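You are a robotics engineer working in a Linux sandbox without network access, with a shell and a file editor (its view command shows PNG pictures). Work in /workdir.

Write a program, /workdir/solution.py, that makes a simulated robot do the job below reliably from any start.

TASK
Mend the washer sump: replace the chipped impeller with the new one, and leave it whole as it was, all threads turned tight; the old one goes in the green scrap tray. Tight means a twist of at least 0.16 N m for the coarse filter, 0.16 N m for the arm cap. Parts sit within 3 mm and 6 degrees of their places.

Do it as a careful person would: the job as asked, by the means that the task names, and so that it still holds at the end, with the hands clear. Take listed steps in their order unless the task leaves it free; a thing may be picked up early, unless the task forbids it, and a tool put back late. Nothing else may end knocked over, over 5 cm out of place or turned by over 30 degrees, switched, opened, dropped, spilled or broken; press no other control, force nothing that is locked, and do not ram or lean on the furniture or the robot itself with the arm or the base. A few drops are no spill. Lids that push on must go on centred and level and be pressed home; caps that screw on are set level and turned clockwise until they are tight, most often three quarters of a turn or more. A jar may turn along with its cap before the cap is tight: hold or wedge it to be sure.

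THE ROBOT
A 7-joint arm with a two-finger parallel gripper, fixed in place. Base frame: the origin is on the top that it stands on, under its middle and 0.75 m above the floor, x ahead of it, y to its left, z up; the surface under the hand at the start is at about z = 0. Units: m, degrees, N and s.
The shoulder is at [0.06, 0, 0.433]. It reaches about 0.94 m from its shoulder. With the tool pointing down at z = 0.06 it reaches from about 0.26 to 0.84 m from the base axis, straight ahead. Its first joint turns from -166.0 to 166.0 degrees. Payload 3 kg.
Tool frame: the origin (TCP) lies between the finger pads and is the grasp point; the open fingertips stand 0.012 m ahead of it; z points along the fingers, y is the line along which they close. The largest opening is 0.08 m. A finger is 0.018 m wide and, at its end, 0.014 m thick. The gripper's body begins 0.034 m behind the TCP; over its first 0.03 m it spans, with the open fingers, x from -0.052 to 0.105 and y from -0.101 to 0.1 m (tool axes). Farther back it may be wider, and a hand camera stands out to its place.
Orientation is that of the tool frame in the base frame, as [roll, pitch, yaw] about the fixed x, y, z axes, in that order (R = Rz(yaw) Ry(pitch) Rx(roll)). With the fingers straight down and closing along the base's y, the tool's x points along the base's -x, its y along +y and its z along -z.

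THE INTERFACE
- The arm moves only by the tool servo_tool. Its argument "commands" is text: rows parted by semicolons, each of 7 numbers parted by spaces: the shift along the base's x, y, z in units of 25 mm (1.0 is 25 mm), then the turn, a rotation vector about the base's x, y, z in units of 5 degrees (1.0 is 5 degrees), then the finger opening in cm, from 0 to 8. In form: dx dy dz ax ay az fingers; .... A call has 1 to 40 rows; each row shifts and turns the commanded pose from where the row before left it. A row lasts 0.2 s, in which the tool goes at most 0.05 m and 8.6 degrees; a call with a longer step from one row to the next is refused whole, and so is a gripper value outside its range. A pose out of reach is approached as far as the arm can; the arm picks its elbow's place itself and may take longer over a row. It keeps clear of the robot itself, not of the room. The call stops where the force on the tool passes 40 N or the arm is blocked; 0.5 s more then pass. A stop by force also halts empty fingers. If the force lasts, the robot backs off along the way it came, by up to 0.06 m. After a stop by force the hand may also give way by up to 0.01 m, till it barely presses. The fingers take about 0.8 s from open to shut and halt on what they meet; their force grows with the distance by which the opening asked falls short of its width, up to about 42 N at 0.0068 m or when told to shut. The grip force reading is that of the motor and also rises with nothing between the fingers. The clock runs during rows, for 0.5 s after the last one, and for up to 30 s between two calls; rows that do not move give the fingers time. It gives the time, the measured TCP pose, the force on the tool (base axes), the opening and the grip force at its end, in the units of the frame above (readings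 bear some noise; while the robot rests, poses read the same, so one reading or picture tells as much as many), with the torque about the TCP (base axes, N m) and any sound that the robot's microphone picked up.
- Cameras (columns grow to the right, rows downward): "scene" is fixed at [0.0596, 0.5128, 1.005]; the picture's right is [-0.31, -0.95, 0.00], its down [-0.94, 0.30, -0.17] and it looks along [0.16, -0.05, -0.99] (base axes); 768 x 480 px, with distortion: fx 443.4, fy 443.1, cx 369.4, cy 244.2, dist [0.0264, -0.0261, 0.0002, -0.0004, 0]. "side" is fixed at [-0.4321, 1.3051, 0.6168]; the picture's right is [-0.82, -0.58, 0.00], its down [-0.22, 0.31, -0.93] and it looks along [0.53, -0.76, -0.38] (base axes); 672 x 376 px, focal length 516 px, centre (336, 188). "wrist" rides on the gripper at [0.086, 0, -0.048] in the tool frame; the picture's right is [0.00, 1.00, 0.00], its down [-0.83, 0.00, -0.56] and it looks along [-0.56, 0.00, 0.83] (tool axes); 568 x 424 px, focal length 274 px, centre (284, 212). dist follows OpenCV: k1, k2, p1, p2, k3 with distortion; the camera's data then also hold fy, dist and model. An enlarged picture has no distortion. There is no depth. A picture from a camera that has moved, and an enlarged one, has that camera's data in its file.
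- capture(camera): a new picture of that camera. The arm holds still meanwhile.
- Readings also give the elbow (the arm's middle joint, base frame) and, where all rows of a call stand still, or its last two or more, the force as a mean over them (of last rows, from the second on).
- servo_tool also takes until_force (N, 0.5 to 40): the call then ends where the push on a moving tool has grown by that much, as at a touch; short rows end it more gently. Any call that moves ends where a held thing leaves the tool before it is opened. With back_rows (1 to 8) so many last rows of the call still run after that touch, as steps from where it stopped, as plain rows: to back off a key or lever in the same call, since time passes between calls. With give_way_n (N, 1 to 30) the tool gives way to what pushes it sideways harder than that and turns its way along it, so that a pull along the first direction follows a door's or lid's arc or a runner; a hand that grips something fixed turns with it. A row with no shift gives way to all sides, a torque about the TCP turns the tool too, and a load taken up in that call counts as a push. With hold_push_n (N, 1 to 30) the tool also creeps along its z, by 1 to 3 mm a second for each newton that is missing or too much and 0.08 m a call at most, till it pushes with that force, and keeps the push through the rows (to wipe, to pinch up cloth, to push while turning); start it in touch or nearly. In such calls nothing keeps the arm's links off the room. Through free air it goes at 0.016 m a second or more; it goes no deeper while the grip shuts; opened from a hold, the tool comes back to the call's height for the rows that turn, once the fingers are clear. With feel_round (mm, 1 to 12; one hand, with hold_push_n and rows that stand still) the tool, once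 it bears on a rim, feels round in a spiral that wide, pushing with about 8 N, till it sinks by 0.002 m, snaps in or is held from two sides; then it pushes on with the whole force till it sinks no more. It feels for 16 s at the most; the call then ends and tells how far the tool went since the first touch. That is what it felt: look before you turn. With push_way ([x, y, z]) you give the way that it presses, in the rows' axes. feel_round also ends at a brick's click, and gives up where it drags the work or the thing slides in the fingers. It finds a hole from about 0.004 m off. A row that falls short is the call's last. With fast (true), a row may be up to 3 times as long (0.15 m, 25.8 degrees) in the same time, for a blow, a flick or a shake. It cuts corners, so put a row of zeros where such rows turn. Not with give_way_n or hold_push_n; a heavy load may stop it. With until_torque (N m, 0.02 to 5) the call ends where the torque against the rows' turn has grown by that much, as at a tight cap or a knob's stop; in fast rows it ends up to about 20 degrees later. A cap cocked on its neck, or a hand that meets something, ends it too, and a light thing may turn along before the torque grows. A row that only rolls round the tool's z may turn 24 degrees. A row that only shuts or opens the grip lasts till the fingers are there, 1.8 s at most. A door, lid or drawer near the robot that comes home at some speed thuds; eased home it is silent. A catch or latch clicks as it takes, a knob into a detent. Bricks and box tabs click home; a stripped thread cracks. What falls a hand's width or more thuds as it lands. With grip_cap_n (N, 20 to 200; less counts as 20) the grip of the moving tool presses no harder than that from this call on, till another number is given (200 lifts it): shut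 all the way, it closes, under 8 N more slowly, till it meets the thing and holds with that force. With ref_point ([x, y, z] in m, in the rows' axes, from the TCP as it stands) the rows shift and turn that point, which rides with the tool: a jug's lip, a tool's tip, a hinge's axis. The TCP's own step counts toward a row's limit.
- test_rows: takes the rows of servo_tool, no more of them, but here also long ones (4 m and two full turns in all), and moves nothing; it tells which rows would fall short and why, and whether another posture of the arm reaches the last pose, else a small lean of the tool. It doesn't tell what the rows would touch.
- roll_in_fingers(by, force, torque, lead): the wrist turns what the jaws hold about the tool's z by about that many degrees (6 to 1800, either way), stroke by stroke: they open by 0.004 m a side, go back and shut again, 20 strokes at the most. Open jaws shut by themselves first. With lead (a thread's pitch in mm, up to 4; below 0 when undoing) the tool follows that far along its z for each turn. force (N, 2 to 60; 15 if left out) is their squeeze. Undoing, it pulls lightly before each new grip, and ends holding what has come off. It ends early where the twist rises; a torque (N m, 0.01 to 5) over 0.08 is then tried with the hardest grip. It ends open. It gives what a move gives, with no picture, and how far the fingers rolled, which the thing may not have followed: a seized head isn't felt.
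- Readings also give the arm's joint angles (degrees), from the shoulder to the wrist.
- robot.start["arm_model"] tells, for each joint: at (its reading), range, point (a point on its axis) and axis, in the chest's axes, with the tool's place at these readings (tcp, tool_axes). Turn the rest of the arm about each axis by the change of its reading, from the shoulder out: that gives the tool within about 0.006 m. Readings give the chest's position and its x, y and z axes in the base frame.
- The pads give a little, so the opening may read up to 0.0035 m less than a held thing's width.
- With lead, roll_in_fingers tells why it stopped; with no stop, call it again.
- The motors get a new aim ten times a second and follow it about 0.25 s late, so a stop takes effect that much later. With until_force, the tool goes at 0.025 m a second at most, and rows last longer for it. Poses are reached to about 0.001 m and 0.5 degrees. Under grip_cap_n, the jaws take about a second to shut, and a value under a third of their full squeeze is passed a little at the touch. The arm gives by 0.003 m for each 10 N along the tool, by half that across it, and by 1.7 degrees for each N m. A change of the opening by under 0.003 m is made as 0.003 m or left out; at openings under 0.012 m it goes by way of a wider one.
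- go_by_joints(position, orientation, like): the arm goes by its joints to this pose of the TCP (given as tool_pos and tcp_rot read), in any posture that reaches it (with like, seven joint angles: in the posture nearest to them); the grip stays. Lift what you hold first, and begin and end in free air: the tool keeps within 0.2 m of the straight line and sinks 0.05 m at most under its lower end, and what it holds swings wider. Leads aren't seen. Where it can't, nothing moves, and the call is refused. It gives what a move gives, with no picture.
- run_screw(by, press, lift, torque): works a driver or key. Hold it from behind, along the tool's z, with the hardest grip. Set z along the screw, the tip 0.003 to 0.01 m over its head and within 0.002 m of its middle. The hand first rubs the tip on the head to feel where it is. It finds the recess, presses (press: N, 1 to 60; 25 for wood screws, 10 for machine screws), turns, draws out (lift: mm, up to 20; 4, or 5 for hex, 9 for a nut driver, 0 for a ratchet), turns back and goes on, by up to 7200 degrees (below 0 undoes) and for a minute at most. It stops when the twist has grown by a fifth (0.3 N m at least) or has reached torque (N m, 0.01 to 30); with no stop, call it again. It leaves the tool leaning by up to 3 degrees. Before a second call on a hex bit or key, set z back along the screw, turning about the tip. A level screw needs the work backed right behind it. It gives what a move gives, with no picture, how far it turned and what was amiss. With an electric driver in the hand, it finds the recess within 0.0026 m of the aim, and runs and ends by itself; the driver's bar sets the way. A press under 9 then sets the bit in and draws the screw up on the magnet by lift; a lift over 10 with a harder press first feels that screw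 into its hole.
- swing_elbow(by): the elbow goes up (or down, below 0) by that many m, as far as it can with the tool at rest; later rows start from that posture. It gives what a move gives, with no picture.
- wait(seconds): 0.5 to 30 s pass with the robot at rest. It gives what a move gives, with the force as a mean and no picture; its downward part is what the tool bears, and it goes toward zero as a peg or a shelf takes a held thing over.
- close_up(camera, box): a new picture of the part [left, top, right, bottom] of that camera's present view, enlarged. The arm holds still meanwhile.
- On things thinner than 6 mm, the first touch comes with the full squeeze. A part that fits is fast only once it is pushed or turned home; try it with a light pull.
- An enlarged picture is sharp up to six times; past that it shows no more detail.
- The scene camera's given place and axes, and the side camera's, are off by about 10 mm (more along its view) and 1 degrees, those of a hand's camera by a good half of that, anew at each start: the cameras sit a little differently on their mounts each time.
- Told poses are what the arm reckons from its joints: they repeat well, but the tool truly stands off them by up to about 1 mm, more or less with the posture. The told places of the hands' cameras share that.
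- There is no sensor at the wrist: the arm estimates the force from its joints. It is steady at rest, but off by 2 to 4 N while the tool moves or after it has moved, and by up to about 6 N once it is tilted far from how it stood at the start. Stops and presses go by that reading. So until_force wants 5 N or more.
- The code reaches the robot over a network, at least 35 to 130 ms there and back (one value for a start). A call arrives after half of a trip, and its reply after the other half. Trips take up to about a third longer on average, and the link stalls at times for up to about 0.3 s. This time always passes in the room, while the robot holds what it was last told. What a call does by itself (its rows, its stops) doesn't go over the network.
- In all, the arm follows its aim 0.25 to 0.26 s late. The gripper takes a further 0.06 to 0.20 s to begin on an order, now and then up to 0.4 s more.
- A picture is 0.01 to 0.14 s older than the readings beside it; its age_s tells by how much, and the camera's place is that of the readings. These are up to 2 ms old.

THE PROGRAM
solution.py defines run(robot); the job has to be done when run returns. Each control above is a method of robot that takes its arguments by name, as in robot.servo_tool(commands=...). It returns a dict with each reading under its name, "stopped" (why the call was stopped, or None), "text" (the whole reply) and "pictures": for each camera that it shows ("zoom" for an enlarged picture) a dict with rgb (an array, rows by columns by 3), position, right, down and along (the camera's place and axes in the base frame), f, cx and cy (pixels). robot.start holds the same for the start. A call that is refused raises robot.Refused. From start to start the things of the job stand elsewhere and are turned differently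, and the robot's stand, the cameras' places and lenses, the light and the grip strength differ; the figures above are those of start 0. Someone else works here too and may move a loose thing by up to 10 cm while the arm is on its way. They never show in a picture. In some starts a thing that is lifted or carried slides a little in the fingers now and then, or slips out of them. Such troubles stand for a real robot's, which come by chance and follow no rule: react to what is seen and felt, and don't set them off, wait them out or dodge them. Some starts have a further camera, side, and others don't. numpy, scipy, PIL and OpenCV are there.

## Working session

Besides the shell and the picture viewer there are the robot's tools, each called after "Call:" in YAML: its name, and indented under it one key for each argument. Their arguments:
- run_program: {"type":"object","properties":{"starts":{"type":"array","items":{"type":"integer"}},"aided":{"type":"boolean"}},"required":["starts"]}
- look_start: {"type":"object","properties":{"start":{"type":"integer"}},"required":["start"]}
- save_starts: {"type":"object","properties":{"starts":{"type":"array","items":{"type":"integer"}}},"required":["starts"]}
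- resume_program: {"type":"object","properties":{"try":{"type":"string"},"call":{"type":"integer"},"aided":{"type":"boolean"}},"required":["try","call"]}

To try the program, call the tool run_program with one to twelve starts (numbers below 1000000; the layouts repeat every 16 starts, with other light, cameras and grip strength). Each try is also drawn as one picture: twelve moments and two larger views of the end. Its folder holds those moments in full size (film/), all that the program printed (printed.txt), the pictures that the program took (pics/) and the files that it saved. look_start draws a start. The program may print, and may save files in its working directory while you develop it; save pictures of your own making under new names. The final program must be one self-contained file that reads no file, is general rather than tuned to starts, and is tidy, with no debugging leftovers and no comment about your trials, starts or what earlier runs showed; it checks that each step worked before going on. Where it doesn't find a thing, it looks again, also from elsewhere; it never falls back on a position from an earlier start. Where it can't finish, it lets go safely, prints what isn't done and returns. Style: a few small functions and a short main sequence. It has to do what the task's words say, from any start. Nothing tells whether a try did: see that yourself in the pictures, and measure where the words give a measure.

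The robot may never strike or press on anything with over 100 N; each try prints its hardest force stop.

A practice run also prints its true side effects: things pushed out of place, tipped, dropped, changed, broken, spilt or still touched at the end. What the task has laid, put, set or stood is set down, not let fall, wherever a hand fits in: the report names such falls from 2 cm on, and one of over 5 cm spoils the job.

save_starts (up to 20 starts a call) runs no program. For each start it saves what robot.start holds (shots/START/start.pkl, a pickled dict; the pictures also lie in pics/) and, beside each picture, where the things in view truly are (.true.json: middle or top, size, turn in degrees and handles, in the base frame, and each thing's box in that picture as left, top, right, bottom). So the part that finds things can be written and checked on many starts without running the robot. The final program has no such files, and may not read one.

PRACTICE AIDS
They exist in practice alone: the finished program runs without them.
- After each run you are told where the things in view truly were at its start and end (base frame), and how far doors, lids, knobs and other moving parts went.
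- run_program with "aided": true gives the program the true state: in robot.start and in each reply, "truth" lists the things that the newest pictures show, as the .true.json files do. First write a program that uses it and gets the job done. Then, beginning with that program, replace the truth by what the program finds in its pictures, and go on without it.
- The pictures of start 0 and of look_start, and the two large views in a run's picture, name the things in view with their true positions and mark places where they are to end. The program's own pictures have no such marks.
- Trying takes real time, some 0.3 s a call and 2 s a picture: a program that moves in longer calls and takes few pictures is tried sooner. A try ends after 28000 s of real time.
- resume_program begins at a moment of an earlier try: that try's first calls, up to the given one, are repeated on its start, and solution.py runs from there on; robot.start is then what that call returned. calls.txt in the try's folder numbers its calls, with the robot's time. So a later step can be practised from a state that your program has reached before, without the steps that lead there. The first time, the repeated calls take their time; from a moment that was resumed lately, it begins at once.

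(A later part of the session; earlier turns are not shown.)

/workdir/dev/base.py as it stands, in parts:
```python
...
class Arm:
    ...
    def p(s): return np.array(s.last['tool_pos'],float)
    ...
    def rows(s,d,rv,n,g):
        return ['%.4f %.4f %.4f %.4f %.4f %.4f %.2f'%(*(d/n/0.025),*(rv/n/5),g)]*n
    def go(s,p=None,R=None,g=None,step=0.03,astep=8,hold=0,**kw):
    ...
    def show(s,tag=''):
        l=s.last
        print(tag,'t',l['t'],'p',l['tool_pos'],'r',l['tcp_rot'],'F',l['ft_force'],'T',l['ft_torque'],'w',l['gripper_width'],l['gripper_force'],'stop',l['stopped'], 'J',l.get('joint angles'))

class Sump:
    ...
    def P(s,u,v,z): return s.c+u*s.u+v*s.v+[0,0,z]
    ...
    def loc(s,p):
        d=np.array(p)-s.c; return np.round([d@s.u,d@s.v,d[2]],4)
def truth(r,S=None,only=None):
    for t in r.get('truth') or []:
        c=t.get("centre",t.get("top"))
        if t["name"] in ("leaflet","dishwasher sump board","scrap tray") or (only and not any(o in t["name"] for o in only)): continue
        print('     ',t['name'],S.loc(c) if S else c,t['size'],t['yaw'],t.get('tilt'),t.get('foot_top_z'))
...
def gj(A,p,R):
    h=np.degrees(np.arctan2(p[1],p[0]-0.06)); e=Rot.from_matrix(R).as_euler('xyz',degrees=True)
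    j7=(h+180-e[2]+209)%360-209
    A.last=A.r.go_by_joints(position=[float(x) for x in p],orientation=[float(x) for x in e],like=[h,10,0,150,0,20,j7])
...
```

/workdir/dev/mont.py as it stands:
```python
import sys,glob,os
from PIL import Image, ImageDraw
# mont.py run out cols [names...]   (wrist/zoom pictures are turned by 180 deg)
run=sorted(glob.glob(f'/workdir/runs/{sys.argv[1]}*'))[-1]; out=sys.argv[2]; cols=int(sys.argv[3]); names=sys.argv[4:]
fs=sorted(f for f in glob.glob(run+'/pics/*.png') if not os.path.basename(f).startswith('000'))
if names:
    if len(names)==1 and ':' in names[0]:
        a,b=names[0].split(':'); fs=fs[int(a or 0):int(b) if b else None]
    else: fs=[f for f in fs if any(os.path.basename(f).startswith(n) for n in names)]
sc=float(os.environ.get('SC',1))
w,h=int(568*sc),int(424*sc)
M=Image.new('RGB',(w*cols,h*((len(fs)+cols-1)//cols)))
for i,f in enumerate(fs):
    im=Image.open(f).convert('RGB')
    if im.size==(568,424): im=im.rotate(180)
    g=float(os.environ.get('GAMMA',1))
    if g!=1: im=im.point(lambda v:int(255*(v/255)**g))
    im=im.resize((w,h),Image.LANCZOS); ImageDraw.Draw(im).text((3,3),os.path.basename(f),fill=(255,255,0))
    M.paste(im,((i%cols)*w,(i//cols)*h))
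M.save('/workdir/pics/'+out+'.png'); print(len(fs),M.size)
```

```bash
cd /workdir; cat runs/011_start4/calls.txt | tail -2; head -12 runs/011_start4/printed.txt | cut -c1-150; GAMMA=0.7 SC=0.75 python3 dev/mont.py 011 v 4 -9:
```

```text
168 406.6 s servo_tool
169 406.7 s capture
 t 353.8 p [0.5511, 0.0418, 0.1201] r [-179.8, -0.1, 135.0] F [-1.4, 0.6, 1.5] T [-0.1, 0.08, 0.0] w 0.0396 0.0 stop None J [4.8, 27.8, 0.0, 136.2, -0
 t 358.4 p [0.5221, 0.0698, 0.0482] r [-179.9, -0.1, 135.4] F [0.1, -0.1, 0.9] T [-0.09, 0.18, 0.01] w 0.0296 0.1 stop None J [8.8, 38.4, -0.1, 136.1,
grip t 360.2 p [0.5221, 0.0698, 0.0482] r [-179.9, -0.1, 135.4] F [0.1, 0.0, 0.8] T [-0.11, 0.19, 0.05] w 0.014 35.1 stop None J [8.8, 38.4, -0.1, 136
lift t 361.8 p [0.5221, 0.0699, 0.0499] r [-179.9, -0.1, 135.4] F [-0.9, -1.0, 1.2] T [-0.01, 0.09, 0.04] w 0.014 35.7 stop None J [8.8, 38.0, -0.1, 1
lift t 363.4 p [0.5223, 0.0699, 0.052] r [-179.9, -0.1, 135.4] F [-0.3, -0.4, 2.0] T [-0.15, 0.11, 0.0] w 0.014 35.1 stop None J [8.8, 37.7, -0.1, 136
lift t 365.1 p [0.5221, 0.07, 0.0538] r [-179.9, -0.1, 135.4] F [0.1, 0.2, 1.4] T [-0.18, 0.07, 0.06] w 0.014 35.2 stop None J [8.8, 37.3, -0.1, 136.6
lift t 366.7 p [0.5222, 0.07, 0.056] r [-179.9, -0.1, 135.4] F [-0.5, -0.7, 1.2] T [-0.03, 0.07, -0.03] w 0.014 34.6 stop None J [8.8, 37.0, -0.1, 136
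lift t 371.5 p [0.5219, 0.07, 0.1264] r [-179.9, -0.1, 135.4] F [-0.2, 0.3, 3.0] T [-0.1, 0.15, 0.01] w 0.014 34.8 stop None J [7.6, 24.6, 0.8, 141.3,
      new impeller [-0.124  -0.1333  0.025 ] [0.04, 0.04, 0.025] 105.0 0 [0.012, 0.037]
      chipped impeller [-0.0723  0.0004  0.111 ] [0.04, 0.04, 0.025] -135.0 1 [0.099, 0.124]
touch t 379.4 p [0.6672, 0.1783, 0.044] r [-180.0, 0.0, 135.0] F [0.5, -1.9, 0.9] T [0.09, 0.14, 0.11] w 0.014 34.6 stop stopped in row 9: the force o
      chipped impeller [-0.2512  0.0265  0.029 ] [0.04, 0.04, 0.025] -136.0 0 [0.016, 0.041]
9 (1704, 954)
```

View /workdir/pics/v.png

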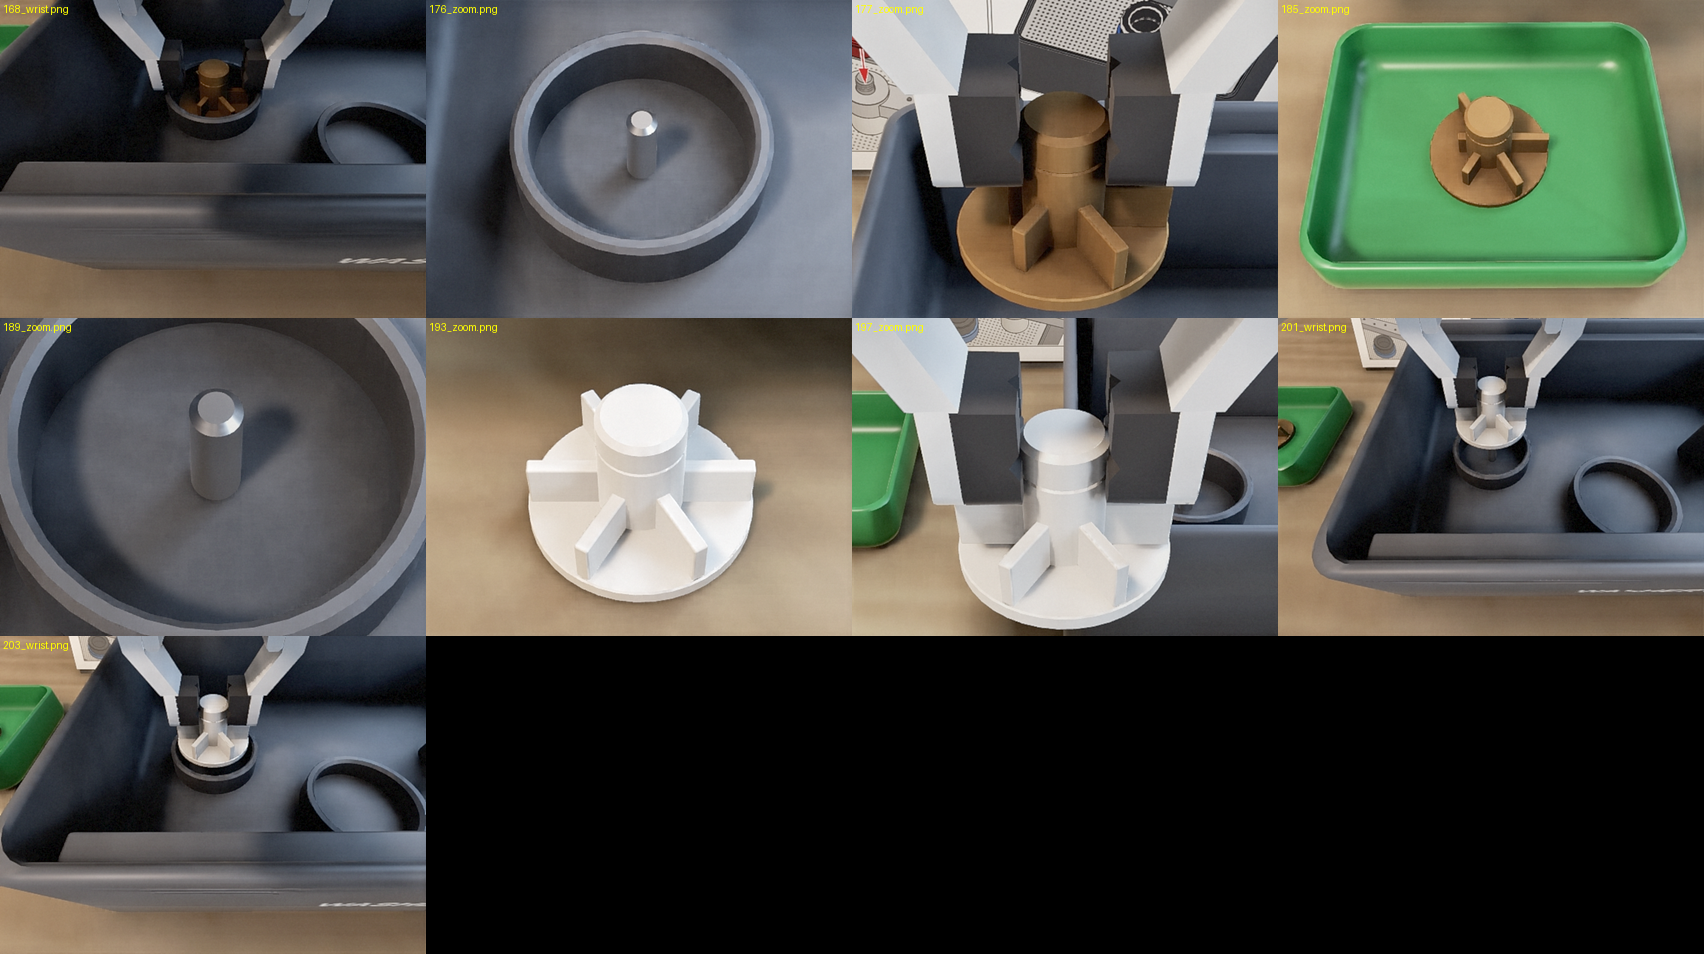

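```bash
cd /workdir; cat dev/base.py > solution.py; cat >> solution.py <<'EOF'

def run(robot):
    A=Arm(robot); S=Sump([0.4716,0.0191],-135); A.show(); A.g=0
    def mv(d,n=1,hold=2,**kw):
        A.last=robot.servo_tool(commands=';'.join(A.rows(np.array(d,float),np.zeros(3),n,0)+A.rows(np.zeros(3),np.zeros(3),1,0)*hold),**kw)
        l=A.last; print(np.round(np.array(d)*1000,1),S.loc(A.p)*1000,l['tcp_rot'],l.get('mean force',l['ft_force']),(l['stopped'] or '')[:40])
    for i in range(8): mv([0.0002,0,0])
    for i in range(8): mv([-0.0002,0,0])
    for i in range(3): mv([0,0,0])
    mv([0,0,-0.013],n=6)
    for i in range(10): mv([0,0,-0.001])
    r=robot.capture(camera='wrist'); truth(r,S,['new impeller'])
    mv([0,0,-0.012],n=8,until_force=12)
    r=robot.capture(camera='wrist'); truth(r,S,['new impeller'])
EOF
```

```text
(no output)
```

Call:
resume_program:
  try: "011_start4"
  call: 166
  aided: true

```text
start 4: the program ran to its end; ended at 444 s after 33 calls; force stops 0; side effects: dw impeller is still touched; picture: runs/012_start4/film.png
truly, at the start (base frame, m): new impeller middle [0.465, 0.201, 0.025], turned 105.0 degrees; flat sieve middle [0.472, 0.019, 0.08], turned -135.0 degrees; fine filter middle [0.443, 0.042, 0.053], turned -135.0 degrees; bearing ring middle [0.418, -0.035, 0.085], turned -135.0 degrees; spray arm middle [0.418, -0.035, 0.107], turned -135.0 degrees; coarse filter middle [0.443, 0.042, 0.06], turned -135.0 degrees; arm cap middle [0.418, -0.035, 0.125], turned -135.0 degrees; scrap tray top [0.666, 0.178, 0.016], turned -135.0 degrees; washer sump middle [0.472, 0.019, 0.07], turned -135.0 degrees; leaflet middle [0.632, -0.141, 0.145], turned -135.0 degrees; dishwasher sump board middle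 [0.521, -0.031, 0.006], turned -135.0 degrees
truly, at the end (base frame, m): new impeller middle [0.523, 0.07, 0.033], turned 104.0 degrees; flat sieve middle [0.303, -0.182, 0.024], turned -135.0 degrees; fine filter middle [0.472, 0.444, 0.029], turned -135.0 degrees; bearing ring middle [0.33, 0.302, 0.013], turned -135.0 degrees; spray arm middle [0.302, 0.472, 0.009], turned -135.0 degrees; pump cover middle [0.592, 0.324, 0.032], turned -135.0 degrees; coarse filter middle [0.402, 0.373, 0.036], turned 46.0 degrees; arm cap middle [0.274, 0.245, 0.009], turned 45.0 degrees; chipped impeller middle [0.668, 0.178, 0.029], turned -136.0 degrees; scrap tray top [0.666, 0.178, 0.016], turned -135.0 degrees; washer sump middle [0.471, 0.019, 0.07], turned -135.0 degrees; dishwasher sump board middle [0.521, -0.031, 0.006], turned -135.0 degrees; green scrap tray middle [0.666, 0.178, 0.023], turned -135.0 degrees; leaflet middle [0.632, -0.141, 0.145], turned -135.0 degrees
1   0.4  80.1] [-180.0, 0.0, 134.9] [1.1, 0.41, 0.8] 
[0.2 0.  0. ] [-72.1   0.4  80.1] [-180.0, 0.0, 134.9] [1.12, 0.4, 0.8] 
[0.2 0.  0. ] [-72.1   0.4  80.1] [-180.0, 0.0, 134.9] [1.12, 0.4, 0.79] 
[0.2 0.  0. ] [-72.7   0.6  80.1] [-180.0, 0.0, 134.9] [1.61, 0.83, 0.17] 
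[0.2 0.  0. ] [-72.8   0.5  80.1] [-180.0, 0.0, 134.9] [1.42, 0.75, 0.08] 
[0.2 0.  0. ] [-72.8   0.5  80.1] [-180.0, 0.0, 134.9] [1.44, 0.73, 0.07] 
[0.2 0.  0. ] [-72.8   0.9  80.2] [-180.0, 0.0, 134.9] [0.54, 1.28, -0.63] 
[0.2 0.  0. ] [-72.8   0.9  80.2] [-180.0, 0.0, 134.9] [0.54, 1.23, -0.61] 
[-0.2  0.   0. ] [-72.8   0.9  80.2] [-180.0, 0.0, 134.9] [0.54, 1.24, -0.6] 
[-0.2  0.   0. ] [-72.8   0.9  80.2] [-180.0, 0.0, 134.9] [0.55, 1.24, -0.59] 
[-0.2  0.   0. ] [-72.8   0.9  80.2] [-180.0, 0.0, 134.9] [0.55, 1.24, -0.59] 
[-0.2  0.   0. ] [-72.8   0.9  80.2] [-180.0, 0.0, 134.9] [0.55, 1.26, -0.6] 
[-0.2  0.   0. ] [-72.8   0.9  80.2] [-180.0, 0.0, 134.9] [0.55, 1.29, -0.61] 
[-0.2  0.   0. ] [-72.5   0.4  80. ] [179.9, 0.0, 134.9] [0.36, 0.37, -0.19] 
[-0.2  0.   0. ] [-72.5   0.4  80. ] [-180.0, 0.0, 134.9] [0.35, 0.12, -0.06] 
[-0.2  0.   0. ] [-72.5   0.4  80. ] [-180.0, 0.0, 134.9] [0.34, 0.12, -0.05] 
[0 0 0] [-72.5   0.4  80. ] [-180.0, 0.0, 134.9] [0.34, 0.12, -0.06] 
[0 0 0] [-72.5   0.4  80. ] [-180.0, 0.0, 134.9] [0.35, 0.12, -0.07] 
[0 0 0] [-72.5   0.4  80. ] [-180.0, 0.0, 134.9] [0.34, 0.11, -0.07] 
[  0.   0. -13.] [-72.3   0.3  66.8] [179.9, 0.0, 134.9] [0.21, 1.14, 2.24] 
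[ 0.  0. -1.] [-72.    0.3  65.5] [-180.0, 0.0, 134.9] [0.1, 0.23, 2.76] 
[ 0.  0. -1.] [-71.8   0.3  64.6] [-180.0, 0.0, 134.9] [0.36, 0.31, 3.3] 
[ 0.  0. -1.] [-72.    0.4  63.6] [-180.0, 0.0, 134.9] [-0.34, 0.68, 3.16] 
[ 0.  0. -1.] [-71.9   0.4  63.5] [-180.0, 0.0, 134.9] [-1.45, 0.69, 5.31] 
[ 0.  0. -1.] [-71.6   0.2  61.5] [-180.0, 0.0, 134.9] [-2.04, 0.57, 7.12] 
[ 0.  0. -1.] [-71.8   0.4  61. ] [-180.0, 0.0, 134.9] [-0.89, 0.28, 2.06] 
[ 0.  0. -1.] [-71.9   0.2  60. ] [-180.0, 0.0, 134.9] [-0.22, 1.01, 2.0] 
[ 0.  0. -1.] [-72.    0.3  58.9] [-180.0, 0.0, 134.9] [0.27, 1.04, 2.35] 
[ 0.  0. -1.] [-72.    0.1  58. ] [-180.0, 0.0, 134.9] [0.81, 0.85, 1.72] 
[ 0.  0. -1.] [-71.8   0.4  56.9] [-180.0, 0.0, 134.9] [1.72, 0.25, 2.61] 
      new impeller [-0.0723  0.0004  0.042 ] [0.04, 0.04, 0.025] 104.0 0 [0.029, 0.054]
[  0.   0. -12.] [-72.   -0.   47.6] [-179.9, 0.1, 134.9] [-2.63, 0.56, 11.0] 
      new impeller [-0.0723  0.0004  0.033 ] [0.04, 0.04, 0.025] 104.0 0 [0.02, 0.045]
```

```bash
cd /workdir; head -16 runs/012_start4/printed.txt | cut -c1-150
```

```text
 t 403.8 p [0.5229, 0.0698, 0.0801] r [179.9, 0.0, 134.9] F [1.0, 0.4, 0.7] T [-0.15, 0.27, 0.06] w 0.014 34.8 stop None J [8.1, 32.7, 0.3, 138.6, -1.
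[0.2 0.  0. ] [-72.1   0.4  80.1] [-180.0, 0.0, 134.9] [1.1, 0.41, 0.8] 
[0.2 0.  0. ] [-72.1   0.4  80.1] [-180.0, 0.0, 134.9] [1.12, 0.4, 0.8] 
[0.2 0.  0. ] [-72.1   0.4  80.1] [-180.0, 0.0, 134.9] [1.12, 0.4, 0.79] 
[0.2 0.  0. ] [-72.7   0.6  80.1] [-180.0, 0.0, 134.9] [1.61, 0.83, 0.17] 
[0.2 0.  0. ] [-72.8   0.5  80.1] [-180.0, 0.0, 134.9] [1.42, 0.75, 0.08] 
[0.2 0.  0. ] [-72.8   0.5  80.1] [-180.0, 0.0, 134.9] [1.44, 0.73, 0.07] 
[0.2 0.  0. ] [-72.8   0.9  80.2] [-180.0, 0.0, 134.9] [0.54, 1.28, -0.63] 
[0.2 0.  0. ] [-72.8   0.9  80.2] [-180.0, 0.0, 134.9] [0.54, 1.23, -0.61] 
[-0.2  0.   0. ] [-72.8   0.9  80.2] [-180.0, 0.0, 134.9] [0.54, 1.24, -0.6] 
[-0.2  0.   0. ] [-72.8   0.9  80.2] [-180.0, 0.0, 134.9] [0.55, 1.24, -0.59] 
[-0.2  0.   0. ] [-72.8   0.9  80.2] [-180.0, 0.0, 134.9] [0.55, 1.24, -0.59] 
[-0.2  0.   0. ] [-72.8   0.9  80.2] [-180.0, 0.0, 134.9] [0.55, 1.26, -0.6] 
[-0.2  0.   0. ] [-72.8   0.9  80.2] [-180.0, 0.0, 134.9] [0.55, 1.29, -0.61] 
[-0.2  0.   0. ] [-72.5   0.4  80. ] [179.9, 0.0, 134.9] [0.36, 0.37, -0.19] 
[-0.2  0.   0. ] [-72.5   0.4  80. ] [-180.0, 0.0, 134.9] [0.35, 0.12, -0.06] 
```

```bash
cd /workdir; tail -1 runs/012_start4/calls.txt; cat >> dev/base.py <<'EOF'
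def sh(A,S,tag):
    l=A.last; print(tag,S.loc(A.p)*1000,l['tcp_rot'],l.get('mean force',l['ft_force']),l['ft_torque'],l['gripper_width'],(l['stopped'] or '')[:50])
def fetch(A,S,u,v,z,R,g):
    A.go(np.r_[A.p[:2],0.2]); A.go(S.P(u,v,0.2),R,g=g); A.go(S.P(u,v,z+0.03),R,hold=1); A.go(S.P(u,v,z),R,step=0.006,hold=2,until_force=12)
    A.go(g=0,hold=2); sh(A,S,'grip'); A.go(np.r_[A.p[:2],0.22])
def put(A,S,u,v,z0,z1,R,name):
    A.go(S.P(u,v,0.22),R); A.go(S.P(u,v,z0),R,hold=2);  A.go(S.P(u,v,z0),R,hold=2); sh(A,S,'over')
    A.go(S.P(u,v,z1),R,step=0.003,until_force=12,hold=2); sh(A,S,'down')
    truth(A.r.capture(camera='wrist'),S,[name])
EOF
cat dev/base.py > solution.py; cat >> solution.py <<'EOF'

def run(robot):
    A=Arm(robot); S=Sump([0.4716,0.0191],-135); A.show(); A.g=0
    A.go(g=3,hold=2)
    fetch(A,S,-0.3007,-0.1305,0.0505,S.R(),4)
    put(A,S,-0.072,0,0.085,0.058,S.R(),'cover'); A.go(g=4,hold=2)
    R=S.R(90,8)
    A.go(np.r_[A.p[:2],0.22]); gj(A,S.P(0.26,0.048,0.2),R)
    fetch(A,S,0.2617,0.048,0.033,R,4)
    put(A,S,0,0.025,0.155,0.083,R,'sieve'); A.go(g=4,hold=2)
    A.go(np.r_[A.p[:2],0.22]); truth(A.r.capture(camera='wrist'),S,['sieve']); gj(A,S.P(-0.3,-0.3,0.2),S.R())
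    fetch(A,S,-0.3005,-0.3,0.0605,S.R(),8)
    put(A,S,0.004,-0.036,0.14,0.078,S.R(),'fine'); A.go(g=8,hold=2)
    fetch(A,S,-0.2005,-0.2998,0.072,S.R(),7.5)
    put(A,S,0.004,-0.036,0.165,0.09,S.R(),'coarse')
EOF
```

```text
199 444.4 s capture
```

Call:
resume_program:
  try: "012_start4"
  call: 198
  aided: true

```text
start 4: the program ran to its end; ended at 546 s after 53 calls; force stops 0; side effects: dw coarse is still touched; picture: runs/013_start4/film.png
truly, at the start (base frame, m): new impeller middle [0.465, 0.201, 0.025], turned 105.0 degrees; flat sieve middle [0.472, 0.019, 0.08], turned -135.0 degrees; fine filter middle [0.443, 0.042, 0.053], turned -135.0 degrees; bearing ring middle [0.418, -0.035, 0.085], turned -135.0 degrees; spray arm middle [0.418, -0.035, 0.107], turned -135.0 degrees; coarse filter middle [0.443, 0.042, 0.06], turned -135.0 degrees; arm cap middle [0.418, -0.035, 0.125], turned -135.0 degrees; scrap tray top [0.666, 0.178, 0.016], turned -135.0 degrees; washer sump middle [0.472, 0.019, 0.07], turned -135.0 degrees; leaflet middle [0.632, -0.141, 0.145], turned -135.0 degrees; dishwasher sump board middle [0.521, -0.031, 0.006], turned -135.0 degrees
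truly, at the end (base frame, m): new impeller middle [0.523, 0.07, 0.033], turned 104.0 degrees; flat sieve middle [0.472, 0.019, 0.08], turned -135.0 degrees; fine filter middle [0.444, 0.041, 0.053], turned -134.0 degrees; bearing ring middle [0.33, 0.302, 0.013], turned -135.0 degrees; spray arm middle [0.302, 0.472, 0.009], turned -135.0 degrees; pump cover middle [0.518, 0.273, 0.032], turned -136.0 degrees; coarse filter middle [0.443, 0.042, 0.064], turned 46.0 degrees; arm cap middle [0.274, 0.245, 0.009], turned 45.0 degrees; chipped impeller middle [0.668, 0.178, 0.029], turned -136.0 degrees; scrap tray top [0.666, 0.178, 0.016], turned -135.0 degrees; washer sump middle [0.471, 0.019, 0.07], turned -135.0 degrees; dishwasher sump board middle [0.521, -0.031, 0.006], turned -135.0 degrees; leaflet middle [0.632, -0.141, 0.145], turned -135.0 degrees; green scrap tray middle [0.666, 0.178, 0.023], turned -135.0 degrees
 t 444.2 p [0.5228, 0.07, 0.0476] r [-179.9, 0.1, 134.9] F [-2.5, 0.5, 10.9] T [-0.27, 0.31, -0.02] w 0.014 34.8 stop None J [8.7, 38.5, -0.1, 136.1, -0.7, 5.4, 54.4]
grip [-300.4 -130.5   50.2] [-179.9, 0.0, 134.9] [-0.36, 1.03, 1.3] [-0.17, 0.03, 0.03] 0.0 
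over [-72.3  -0.4  85.6] [-179.8, 0.0, 134.9] [0.42, 1.39, 0.05] [-0.16, 0.19, -0.07] 0.0 
down [-71.2   0.2  57.7] [179.7, -0.1, 134.9] [-0.24, -0.79, 0.15] [0.03, 0.09, 0.05] 0.0 
      pump cover [-0.2123 -0.1467  0.032 ] [0.059, 0.059, 0.039] -136.0 0 [0.012, 0.051]
grip [261.6  47.9  33.2] [180.0, -7.6, -134.9] [0.36, -0.6, 3.57] [0.17, 0.36, 0.1] 0.0136 
over [-1.000e-01  2.500e+01  1.544e+02] [-179.5, -8.2, -135.3] [-0.2, 0.42, 0.27] [-0.14, -0.06, 0.03] 0.0136 
down [ 0.  25.5 89. ] [179.9, -7.7, -134.9] [-0.3, 0.6, 0.3] [-0.15, 0.11, 0.11] 0.0136 stopped in row 25: the force on the tool changed b
      flat sieve [-0.0002  0.0004  0.08  ] [0.237, 0.158, 0.024] -135.0 0 [0.068, 0.092]
      flat sieve [-0.0002  0.0004  0.08  ] [0.237, 0.158, 0.024] -135.0 0 [0.068, 0.092]
grip [-300.7 -299.9   60.1] [-179.9, -0.4, 135.1] [0.15, 0.36, 1.62] [-0.21, 0.15, 0.12] 0.0572 
over [  4.  -35.6 139.7] [179.9, -0.2, 134.9] [1.06, -0.35, 1.09] [0.04, 0.23, 0.11] 0.0572 
down [  4.1 -36.3  88.8] [179.9, 0.2, 135.3] [-1.5, -1.0, 1.4] [0.02, 0.06, 0.05] 0.0572 stopped in row 20: the force on the tool changed b
      fine filter [ 0.004 -0.035  0.058] [0.058, 0.058, 0.058] -135.0 1 [0.028, 0.087]
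grip [-200.7 -299.7   71.9] [179.9, -0.1, 135.1] [-2.33, 0.68, 2.3] [-0.16, -0.08, 0.05] 0.0512 
over [  4.  -36.1 165.1] [179.9, 0.2, 135.1] [-0.51, -0.34, 1.22] [-0.08, 0.05, 0.1] 0.0512 
down [  4.3 -36.3 100.4] [179.9, -0.3, 135.1] [-1.0, -0.9, 2.9] [0.0, -0.03, 0.08] 0.0512 stopped in row 24: the force on the tool changed b
      coarse filter [ 0.004  -0.0364  0.064 ] [0.052, 0.052, 0.071] 46.0 0 [0.028, 0.099]
```

```bash
cd /workdir; tail -1 runs/013_start4/calls.txt; cat dev/base.py > solution.py; cat >> solution.py <<'EOF'

def run(robot):
    A=Arm(robot); S=Sump([0.4716,0.0191],-135); A.g=0
    def rep(r): print({k:v for k,v in r.items() if k not in ('text','truth','pictures','elbow','chest position','chest axes','joint angles')})
    r=robot.roll_in_fingers(by=900,lead=3,force=25,torque=0.25); A.last=r; rep(r); print(r['text'].splitlines()[-4:])
    truth(robot.capture(camera='wrist'),S,['filter'])
    A.go(g=0,hold=3); sh(A,S,'grip')
    for i in range(16):
        A.last=robot.servo_tool(commands='0 0 0 0 0 -0.6 0;0 0 0 0 0 0 0;0 0 0 0 0 0 0;0 0 0 0 0 0 0'); sh(A,S,'t')
        if 'sound' in A.last['text']: print(A.last['text'])
        if i%2: truth(robot.capture(camera='wrist'),S,['coarse'])
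EOF
```

```text
251 545.8 s capture
```

Call:
resume_program:
  try: "013_start4"
  call: 250
  aided: true

```text
start 4: the program ran to its end; ended at 608 s after 27 calls; force stops 0; side effects: dw coarse is still touched; picture: runs/014_start4/film.png
truly, at the start (base frame, m): new impeller middle [0.465, 0.201, 0.025], turned 105.0 degrees; flat sieve middle [0.472, 0.019, 0.08], turned -135.0 degrees; fine filter middle [0.443, 0.042, 0.053], turned -135.0 degrees; bearing ring middle [0.418, -0.035, 0.085], turned -135.0 degrees; spray arm middle [0.418, -0.035, 0.107], turned -135.0 degrees; coarse filter middle [0.443, 0.042, 0.06], turned -135.0 degrees; arm cap middle [0.418, -0.035, 0.125], turned -135.0 degrees; scrap tray top [0.666, 0.178, 0.016], turned -135.0 degrees; washer sump middle [0.472, 0.019, 0.07], turned -135.0 degrees; leaflet middle [0.632, -0.141, 0.145], turned -135.0 degrees; dishwasher sump board middle [0.521, -0.031, 0.006], turned -135.0 degrees
truly, at the end (base frame, m): new impeller middle [0.523, 0.07, 0.033], turned 104.0 degrees; flat sieve middle [0.472, 0.019, 0.08], turned -135.0 degrees; fine filter middle [0.443, 0.042, 0.053], turned -134.0 degrees; bearing ring middle [0.33, 0.302, 0.013], turned -135.0 degrees; spray arm middle [0.302, 0.472, 0.009], turned -135.0 degrees; pump cover middle [0.518, 0.273, 0.032], turned -136.0 degrees; coarse filter middle [0.443, 0.042, 0.06], turned 45.0 degrees; arm cap middle [0.274, 0.245, 0.009], turned 45.0 degrees; chipped impeller middle [0.668, 0.178, 0.029], turned -136.0 degrees; scrap tray top [0.666, 0.178, 0.016], turned -135.0 degrees; washer sump middle [0.471, 0.019, 0.07], turned -135.0 degrees; dishwasher sump board middle [0.521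, -0.031, 0.006], turned -135.0 degrees; leaflet middle [0.632, -0.141, 0.145], turned -135.0 degrees; green scrap tray middle [0.666, 0.178, 0.023], turned -135.0 degrees
'strokes: 5', 'stopped: the twist at the wrist rose to the torque asked for']
      fine filter [ 0.004  -0.0364  0.053 ] [0.058, 0.058, 0.058] -134.0 0 [0.024, 0.082]
      coarse filter [ 0.004  -0.0364  0.06  ] [0.052, 0.052, 0.071] 53.0 0 [0.024, 0.095]
grip [  4.6 -36.6  95.4] [179.7, 0.1, -171.4] [0.58, 1.7, 1.65] [-0.3, 0.09, 0.09] 0.0496 
t [  4.6 -36.6  95.4] [179.7, 0.1, -173.6] [-1.32, 1.08, -0.34] [-0.24, 0.0, 0.51] 0.0496 
t [  4.6 -36.6  95.4] [179.7, 0.1, -176.7] [-1.07, -0.52, 1.07] [-0.12, -0.05, 0.29] 0.0496 
      coarse filter [ 0.004  -0.0364  0.06  ] [0.052, 0.052, 0.071] 48.0 0 [0.024, 0.095]
t [  4.6 -36.6  95.4] [179.7, 0.1, -179.6] [-0.06, -0.82, 1.59] [0.04, 0.25, 0.17] 0.0496 
t [  4.1 -36.5  95.4] [179.8, 0.1, 178.9] [2.14, -0.57, 2.59] [-0.28, 0.12, 1.28] 0.0496 
      coarse filter [ 0.004  -0.0364  0.06  ] [0.052, 0.052, 0.071] 45.0 0 [0.024, 0.095]
t [  4.2 -36.6  95.4] [179.8, 0.2, 175.5] [-0.19, -1.29, 0.75] [0.01, 0.12, 1.09] 0.0504 
t [  4.2 -36.6  95.4] [179.8, 0.2, 172.3] [-0.86, -1.5, 3.65] [-0.02, -0.07, 0.97] 0.0504 
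      coarse filter [ 0.004  -0.0364  0.06  ] [0.052, 0.052, 0.071] 45.0 0 [0.024, 0.095]
t [  4.2 -36.6  95.4] [179.9, 0.3, 169.1] [0.56, -0.78, 3.74] [-0.05, 0.18, 0.87] 0.0508 
t [  4.2 -36.6  95.4] [179.8, 0.0, 165.9] [1.55, -1.07, 2.2] [0.05, 0.39, 0.73] 0.0512 
      coarse filter [ 0.004  -0.0364  0.06  ] [0.052, 0.052, 0.071] 45.0 0 [0.024, 0.095]
t [  4.2 -36.6  95.4] [179.8, 0.0, 162.8] [1.84, 0.53, 1.41] [-0.24, 0.41, 0.64] 0.0512 
t [  4.2 -36.6  95.4] [179.8, 0.0, 159.5] [0.84, 1.8, 0.47] [-0.29, 0.26, 0.54] 0.0508 
      coarse filter [ 0.004  -0.0364  0.06  ] [0.052, 0.052, 0.071] 45.0 0 [0.024, 0.095]
t [  4.2 -36.7  95.4] [179.8, 0.1, 156.4] [0.78, 1.86, 2.44] [-0.21, 0.11, 0.47] 0.0504 
t [  4.2 -36.6  95.4] [179.8, 0.1, 153.3] [1.49, 0.41, 2.47] [-0.12, 0.36, 0.31] 0.05 
      coarse filter [ 0.004  -0.0364  0.06  ] [0.052, 0.052, 0.071] 45.0 0 [0.024, 0.095]
t [  4.2 -36.8  95.4] [179.8, 0.1, 150.7] [1.72, 0.54, 3.48] [-0.18, 0.38, 0.43] 0.0496 
t [  4.2 -36.7  95.4] [179.9, 0.2, 149.0] [0.95, -0.93, 3.72] [-0.27, 0.19, 1.27] 0.0496 
      coarse filter [ 0.004  -0.0364  0.06  ] [0.052, 0.052, 0.071] 45.0 0 [0.024, 0.095]
t [  4.2 -36.7  95.4] [179.9, 0.2, 145.6] [1.15, 0.66, 0.7] [-0.31, 0.3, 1.16] 0.05 
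t [  4.1 -36.8  95.4] [179.9, 0.2, 142.2] [0.06, -0.88, 1.34] [-0.07, 0.15, 1.11] 0.0504 
      coarse filter [ 0.004  -0.0364  0.06  ] [0.052, 0.052, 0.071] 45.0 0 [0.024, 0.095]
```

```bash
cd /workdir; head -12 runs/014_start4/printed.txt | cut -c1-650
```

```text
{'stopped': 'the twist at the wrist rose to the torque asked for', 't': 582.3, 'tool_pos': [0.4424, 0.0417, 0.0955], 'tcp_rot': [179.7, 0.1, -171.3], 'ft_force': [0.6, 1.7, 1.6], 'mean force': [0.54, 1.69, 1.66], 'ft_torque': [-0.3, 0.11, 0.1], 'gripper_width': 0.066, 'gripper_force': 0.0, 'fingers rolled': 335.0, 'strokes': 5}
['chest axes: [[1.0, 0.0, 0.0], [0.0, 1.0, 0.0], [0.0, 0.0, 1.0]]', 'fingers rolled: 335.0', 'strokes: 5', 'stopped: the twist at the wrist rose to the torque asked for']
      fine filter [ 0.004  -0.0364  0.053 ] [0.058, 0.058, 0.058] -134.0 0 [0.024, 0.082]
      coarse filter [ 0.004  -0.0364  0.06  ] [0.052, 0.052, 0.071] 53.0 0 [0.024, 0.095]
grip [  4.6 -36.6  95.4] [179.7, 0.1, -171.4] [0.58, 1.7, 1.65] [-0.3, 0.09, 0.09] 0.0496 
t [  4.6 -36.6  95.4] [179.7, 0.1, -173.6] [-1.32, 1.08, -0.34] [-0.24, 0.0, 0.51] 0.0496 
t [  4.6 -36.6  95.4] [179.7, 0.1, -176.7] [-1.07, -0.52, 1.07] [-0.12, -0.05, 0.29] 0.0496 
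      coarse filter [ 0.004  -0.0364  0.06  ] [0.052, 0.052, 0.071] 48.0 0 [0.024, 0.095]
t [  4.6 -36.6  95.4] [179.7, 0.1, -179.6] [-0.06, -0.82, 1.59] [0.04, 0.25, 0.17] 0.0496 
t [  4.1 -36.5  95.4] [179.8, 0.1, 178.9] [2.14, -0.57, 2.59] [-0.28, 0.12, 1.28] 0.0496 
      coarse filter [ 0.004  -0.0364  0.06  ] [0.052, 0.052, 0.071] 45.0 0 [0.024, 0.095]
t [  4.2 -36.6  95.4] [179.8, 0.2, 175.5] [-0.19, -1.29, 0.75] [0.01, 0.12, 1.09] 0.0504 
```

```bash
cd /workdir; grep -n roll runs/014_start4/calls.txt | tail -1; cat dev/base.py > solution.py; cat >> solution.py <<'EOF'

def run(robot):
    A=Arm(robot); S=Sump([0.4716,0.0191],-135); A.g=7
    def rep(r): print({k:v for k,v in r.items() if k not in ('text','truth','pictures','elbow','chest position','chest axes','joint angles')})
    def where(name):
        for t in robot.capture(camera='wrist')['truth']:
            if t['name']==name: return S.loc(t['centre'])
    A.go(np.r_[A.p[:2],0.2]); gj(A,S.P(-0.1,-0.3,0.2),S.R())
    print(where('bearing ring'))
    fetch(A,S,-0.1,-0.3,0.0256,S.R(),6)
    put(A,S,0.076,0,0.162,0.09,S.R(),'ring'); A.go(g=6,hold=2)
    fetch(A,S,-0.2,-0.44,0.015,S.R(90),7)
    put(A,S,0.076,0,0.152,0.105,S.R(90),'spray'); A.go(g=7,hold=2)
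    fetch(A,S,-0.02,-0.2997,0.015,S.R(0),5)
    put(A,S,0.076,0,0.152,0.13,S.R(0),'cap')
    for i in range(3):
        r=robot.roll_in_fingers(by=1500,lead=3,force=25,torque=0.1); A.last=r; rep(r)
        truth(robot.capture(camera='wrist'),S,['cap','spray'])
        if r['stopped']: break
    A.go(g=0,hold=3); sh(A,S,'grip')
    for i in range(16):
        A.last=robot.servo_tool(commands='0 0 0 0 0 -0.6 0;0 0 0 0 0 0 0;0 0 0 0 0 0 0;0 0 0 0 0 0 0'); sh(A,S,'t')
        if 'sound' in A.last['text']: print(A.last['text'])
        if i%2: truth(robot.capture(camera='wrist'),S,['cap','spray'])
EOF
```

```text
251:251 582.3 s roll_in_fingers
```

Call:
resume_program:
  try: "014_start4"
  call: 251
  aided: true

```text
start 4: the program ran to its end; ended at 771 s after 67 calls; force stops 0; side effects: dw nut is still touched; picture: runs/015_start4/film.png
truly, at the start (base frame, m): new impeller middle [0.465, 0.201, 0.025], turned 105.0 degrees; flat sieve middle [0.472, 0.019, 0.08], turned -135.0 degrees; fine filter middle [0.443, 0.042, 0.053], turned -135.0 degrees; bearing ring middle [0.418, -0.035, 0.085], turned -135.0 degrees; spray arm middle [0.418, -0.035, 0.107], turned -135.0 degrees; coarse filter middle [0.443, 0.042, 0.06], turned -135.0 degrees; arm cap middle [0.418, -0.035, 0.125], turned -135.0 degrees; scrap tray top [0.666, 0.178, 0.016], turned -135.0 degrees; washer sump middle [0.472, 0.019, 0.07], turned -135.0 degrees; leaflet middle [0.632, -0.141, 0.145], turned -135.0 degrees; dishwasher sump board middle [0.521, -0.031, 0.006], turned -135.0 degrees
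truly, at the end (base frame, m): flat sieve middle [0.472, 0.019, 0.08], turned -135.0 degrees; fine filter middle [0.443, 0.042, 0.053], turned -134.0 degrees; bearing ring middle [0.417, -0.034, 0.085], turned -135.0 degrees; spray arm middle [0.418, -0.034, 0.107], turned -135.0 degrees; pump cover middle [0.518, 0.273, 0.032], turned -136.0 degrees; coarse filter middle [0.443, 0.042, 0.06], turned 53.0 degrees; arm cap middle [0.417, -0.034, 0.125], turned 44.0 degrees; chipped impeller middle [0.668, 0.178, 0.029], turned -136.0 degrees; scrap tray top [0.666, 0.178, 0.016], turned -135.0 degrees; washer sump middle [0.471, 0.019, 0.07], turned -135.0 degrees; dishwasher sump board middle [0.521, -0.031, 0.006], turned -135.0 degrees; leaflet middle [0.632, -0.141, 0.145], turned -135.0 degrees; green scrap tray middle [0.666, 0.178, 0.023], turned -135.0 degrees
8] 57.0 0 [0.116, 0.134]
t [ 76.2  -1.1 131.6] [179.7, -1.0, -156.9] [-0.88, -0.68, 1.61] [-0.04, 0.0, 0.33] 0.0312 
t [ 76.2  -1.1 131.6] [179.6, -1.0, -159.9] [-0.49, 1.03, 1.79] [-0.09, 0.15, 0.27] 0.0312 
      spray arm [ 0.0754 -0.0004  0.107 ] [0.296, 0.048, 0.017] -135.0 0 [0.098, 0.115]
      arm cap [ 0.0762 -0.0011  0.125 ] [0.032, 0.032, 0.018] 51.0 0 [0.116, 0.134]
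t [ 76.2  -1.1 131.6] [179.1, -0.9, -162.9] [-0.13, -0.21, 1.07] [0.06, 0.16, 0.34] 0.0312 
t [ 76.2  -1.1 131.6] [179.2, -1.0, -165.9] [0.27, 1.21, 2.35] [-0.21, 0.26, 0.27] 0.0312 
      spray arm [ 0.0754 -0.0004  0.107 ] [0.296, 0.048, 0.017] -135.0 0 [0.098, 0.115]
      arm cap [ 0.0762 -0.0011  0.125 ] [0.032, 0.032, 0.018] 46.0 0 [0.116, 0.134]
t [ 76.2  -1.1 131.6] [179.4, -1.1, -168.9] [0.41, 0.33, 1.61] [0.09, 0.16, 0.34] 0.0312 
t [ 75.8  -0.8 131.5] [179.7, -0.7, -171.4] [2.05, -2.37, -0.1] [0.12, 0.07, 0.31] 0.0312 
      spray arm [ 0.0754 -0.0004  0.107 ] [0.296, 0.048, 0.017] -135.0 0 [0.098, 0.115]
      arm cap [ 0.0762 -0.0011  0.125 ] [0.032, 0.032, 0.018] 44.0 0 [0.116, 0.134]
t [ 76.1  -1.  131.5] [179.7, -1.1, -174.7] [1.06, -0.33, 0.06] [-0.1, 0.23, 0.38] 0.0308 
t [ 76.   -0.9 131.5] [179.6, -1.1, -177.5] [0.72, -0.56, -0.96] [0.0, 0.14, 0.32] 0.0308 
      spray arm [ 0.0754 -0.0004  0.107 ] [0.296, 0.048, 0.017] -135.0 0 [0.098, 0.115]
      arm cap [ 0.0762 -0.0011  0.125 ] [0.032, 0.032, 0.018] 44.0 0 [0.116, 0.134]
t [ 75.9  -0.8 131.4] [179.7, -1.1, 179.4] [2.12, -0.61, -0.88] [-0.04, 0.34, 0.39] 0.0308 
t [ 75.9  -0.7 131.4] [179.7, -1.0, 176.4] [0.34, -0.41, 0.51] [-0.28, 0.1, 0.5] 0.0308 
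      spray arm [ 0.0754 -0.0004  0.107 ] [0.296, 0.048, 0.017] -135.0 0 [0.098, 0.115]
      arm cap [ 0.0762 -0.0011  0.125 ] [0.032, 0.032, 0.018] 44.0 0 [0.116, 0.134]
t [ 75.9  -0.6 131.5] [179.8, -0.9, 173.7] [0.28, 0.07, 2.43] [-0.12, 0.13, 0.54] 0.0308 
t [ 76.   -0.8 131.5] [179.6, -0.7, 170.4] [1.76, -2.29, 1.5] [0.0, 0.16, 0.53] 0.0312 
      spray arm [ 0.0754 -0.0004  0.107 ] [0.296, 0.048, 0.017] -135.0 0 [0.098, 0.115]
      arm cap [ 0.0762 -0.0011  0.125 ] [0.032, 0.032, 0.018] 44.0 0 [0.116, 0.134]
t [ 76.3  -1.2 131.5] [179.4, -1.0, 167.7] [-0.1, -0.93, 1.65] [-0.06, 0.12, 0.39] 0.0312 
t [ 76.2  -0.9 131.4] [179.7, -1.0, 164.6] [-0.24, -1.35, 2.71] [-0.1, 0.04, 0.46] 0.0312 
      spray arm [ 0.0754 -0.0004  0.107 ] [0.296, 0.048, 0.017] -135.0 0 [0.098, 0.115]
      arm cap [ 0.0762 -0.0011  0.125 ] [0.032, 0.032, 0.018] 44.0 0 [0.116, 0.134]
```

```bash
cd /workdir; head -22 runs/015_start4/printed.txt | cut -c1-450
```

```text
[-0.0999 -0.3002  0.013 ]
grip [-100.4 -300.1   26.1] [-179.8, -0.2, 135.1] [-0.32, 1.91, 2.87] [-0.27, 0.16, 0.17] 0.0372 
over [7.620e+01 1.000e-01 1.614e+02] [179.8, -0.4, 134.8] [1.34, 1.31, 0.39] [-0.22, 0.28, 0.08] 0.0372 
down [76.2 -0.4 97.8] [179.9, 0.0, 134.8] [-0.7, 1.7, 6.6] [-0.15, 0.25, 0.1] 0.0372 stopped in row 23: the force on the tool changed b
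      bearing ring [ 0.0762 -0.0011  0.085 ] [0.038, 0.038, 0.026] -135.0 1 [0.072, 0.098]
grip [-200.  -439.7   15.3] [179.9, -0.2, -135.1] [0.16, 0.95, 2.68] [-0.12, 0.05, 0.09] 0.0476 
over [ 76.2  -0.7 151.9] [-179.8, 0.2, -134.7] [0.05, -0.71, 1.12] [-0.04, 0.1, 0.11] 0.0476 
down [ 75.8  -0.3 113.3] [179.7, -0.3, -134.8] [-1.4, 0.2, 6.1] [-0.03, 0.19, 0.05] 0.0476 stopped in row 16: the force on the tool changed b
      spray arm [ 0.0754 -0.0004  0.107 ] [0.296, 0.048, 0.017] -135.0 0 [0.098, 0.115]
grip [ -20.1 -299.5   14.9] [-180.0, 0.1, 135.3] [0.89, 0.92, 2.29] [-0.18, 0.18, 0.04] 0.0312 
over [ 75.9  -0.  152.3] [-179.9, 0.0, 135.0] [-1.61, 0.4, 1.53] [-0.08, -0.05, 0.16] 0.0312 
down [ 76.3  -0.6 138.4] [-179.9, 0.1, 135.0] [-0.8, 0.5, 4.1] [-0.14, 0.09, 0.04] 0.0312 stopped in row 7: the force on the tool changed by
      arm cap [ 0.0762 -0.0011  0.133 ] [0.032, 0.032, 0.018] 45.0 0 [0.124, 0.142]
{'stopped': None, 't': 720.9, 'tool_pos': [0.4173, -0.0335, 0.1321], 'tcp_rot': [180.0, 0.9, 24.4], 'ft_force': [-2.1, 3.6, -0.1], 'mean force': [-1.93, 2.95, -0.76], 'ft_torque': [-0.31, -0.09, 0.02], 'gripper_width': 0.0484, 'gripper_force': 0.1, 'fingers rolled': 1010.0, 'strokes': 7}
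      spray arm [ 0.0754 -0.0004  0.107 ] [0.296, 0.048, 0.017] -135.0 0 [0.098, 0.115]
      arm cap [ 0.0762 -0.0011  0.126 ] [0.032, 0.032, 0.018] 115.0 0 [0.117, 0.135]
{'stopped': 'the twist at the wrist rose to the torque asked for', 't': 744.9, 'tool_pos': [0.417, -0.0339, 0.1316], 'tcp_rot': [179.7, -1.0, -148.3], 'ft_force': [-0.4, 0.7, 1.6], 'mean force': [-0.38, 0.79, 1.66], 'ft_torque': [-0.17, 0.05, 0.05], 'gripper_width': 0.0484, 'gripper_force': 0.1, 'fingers rolled': 42.0, 'strokes': 2}
      spray arm [ 0.0754 -0.0004  0.107 ] [0.296, 0.048, 0.017] -135.0 0 [0.098, 0.115]
      arm cap [ 0.0762 -0.0011  0.125 ] [0.032, 0.032, 0.018] 63.0 0 [0.116, 0.134]
grip [ 76.1  -1.1 131.6] [179.7, -1.0, -148.4] [-0.4, 0.78, 1.68] [-0.18, 0.07, 0.03] 0.0312 
t [ 76.1  -1.1 131.6] [179.7, -1.0, -150.9] [1.01, -0.39, 2.48] [0.07, 0.32, 0.19] 0.0312 
t [ 76.2  -1.1 131.6] [179.7, -1.0, -153.8] [0.96, -0.13, 1.49] [-0.2, 0.27, 0.29] 0.0312 
```

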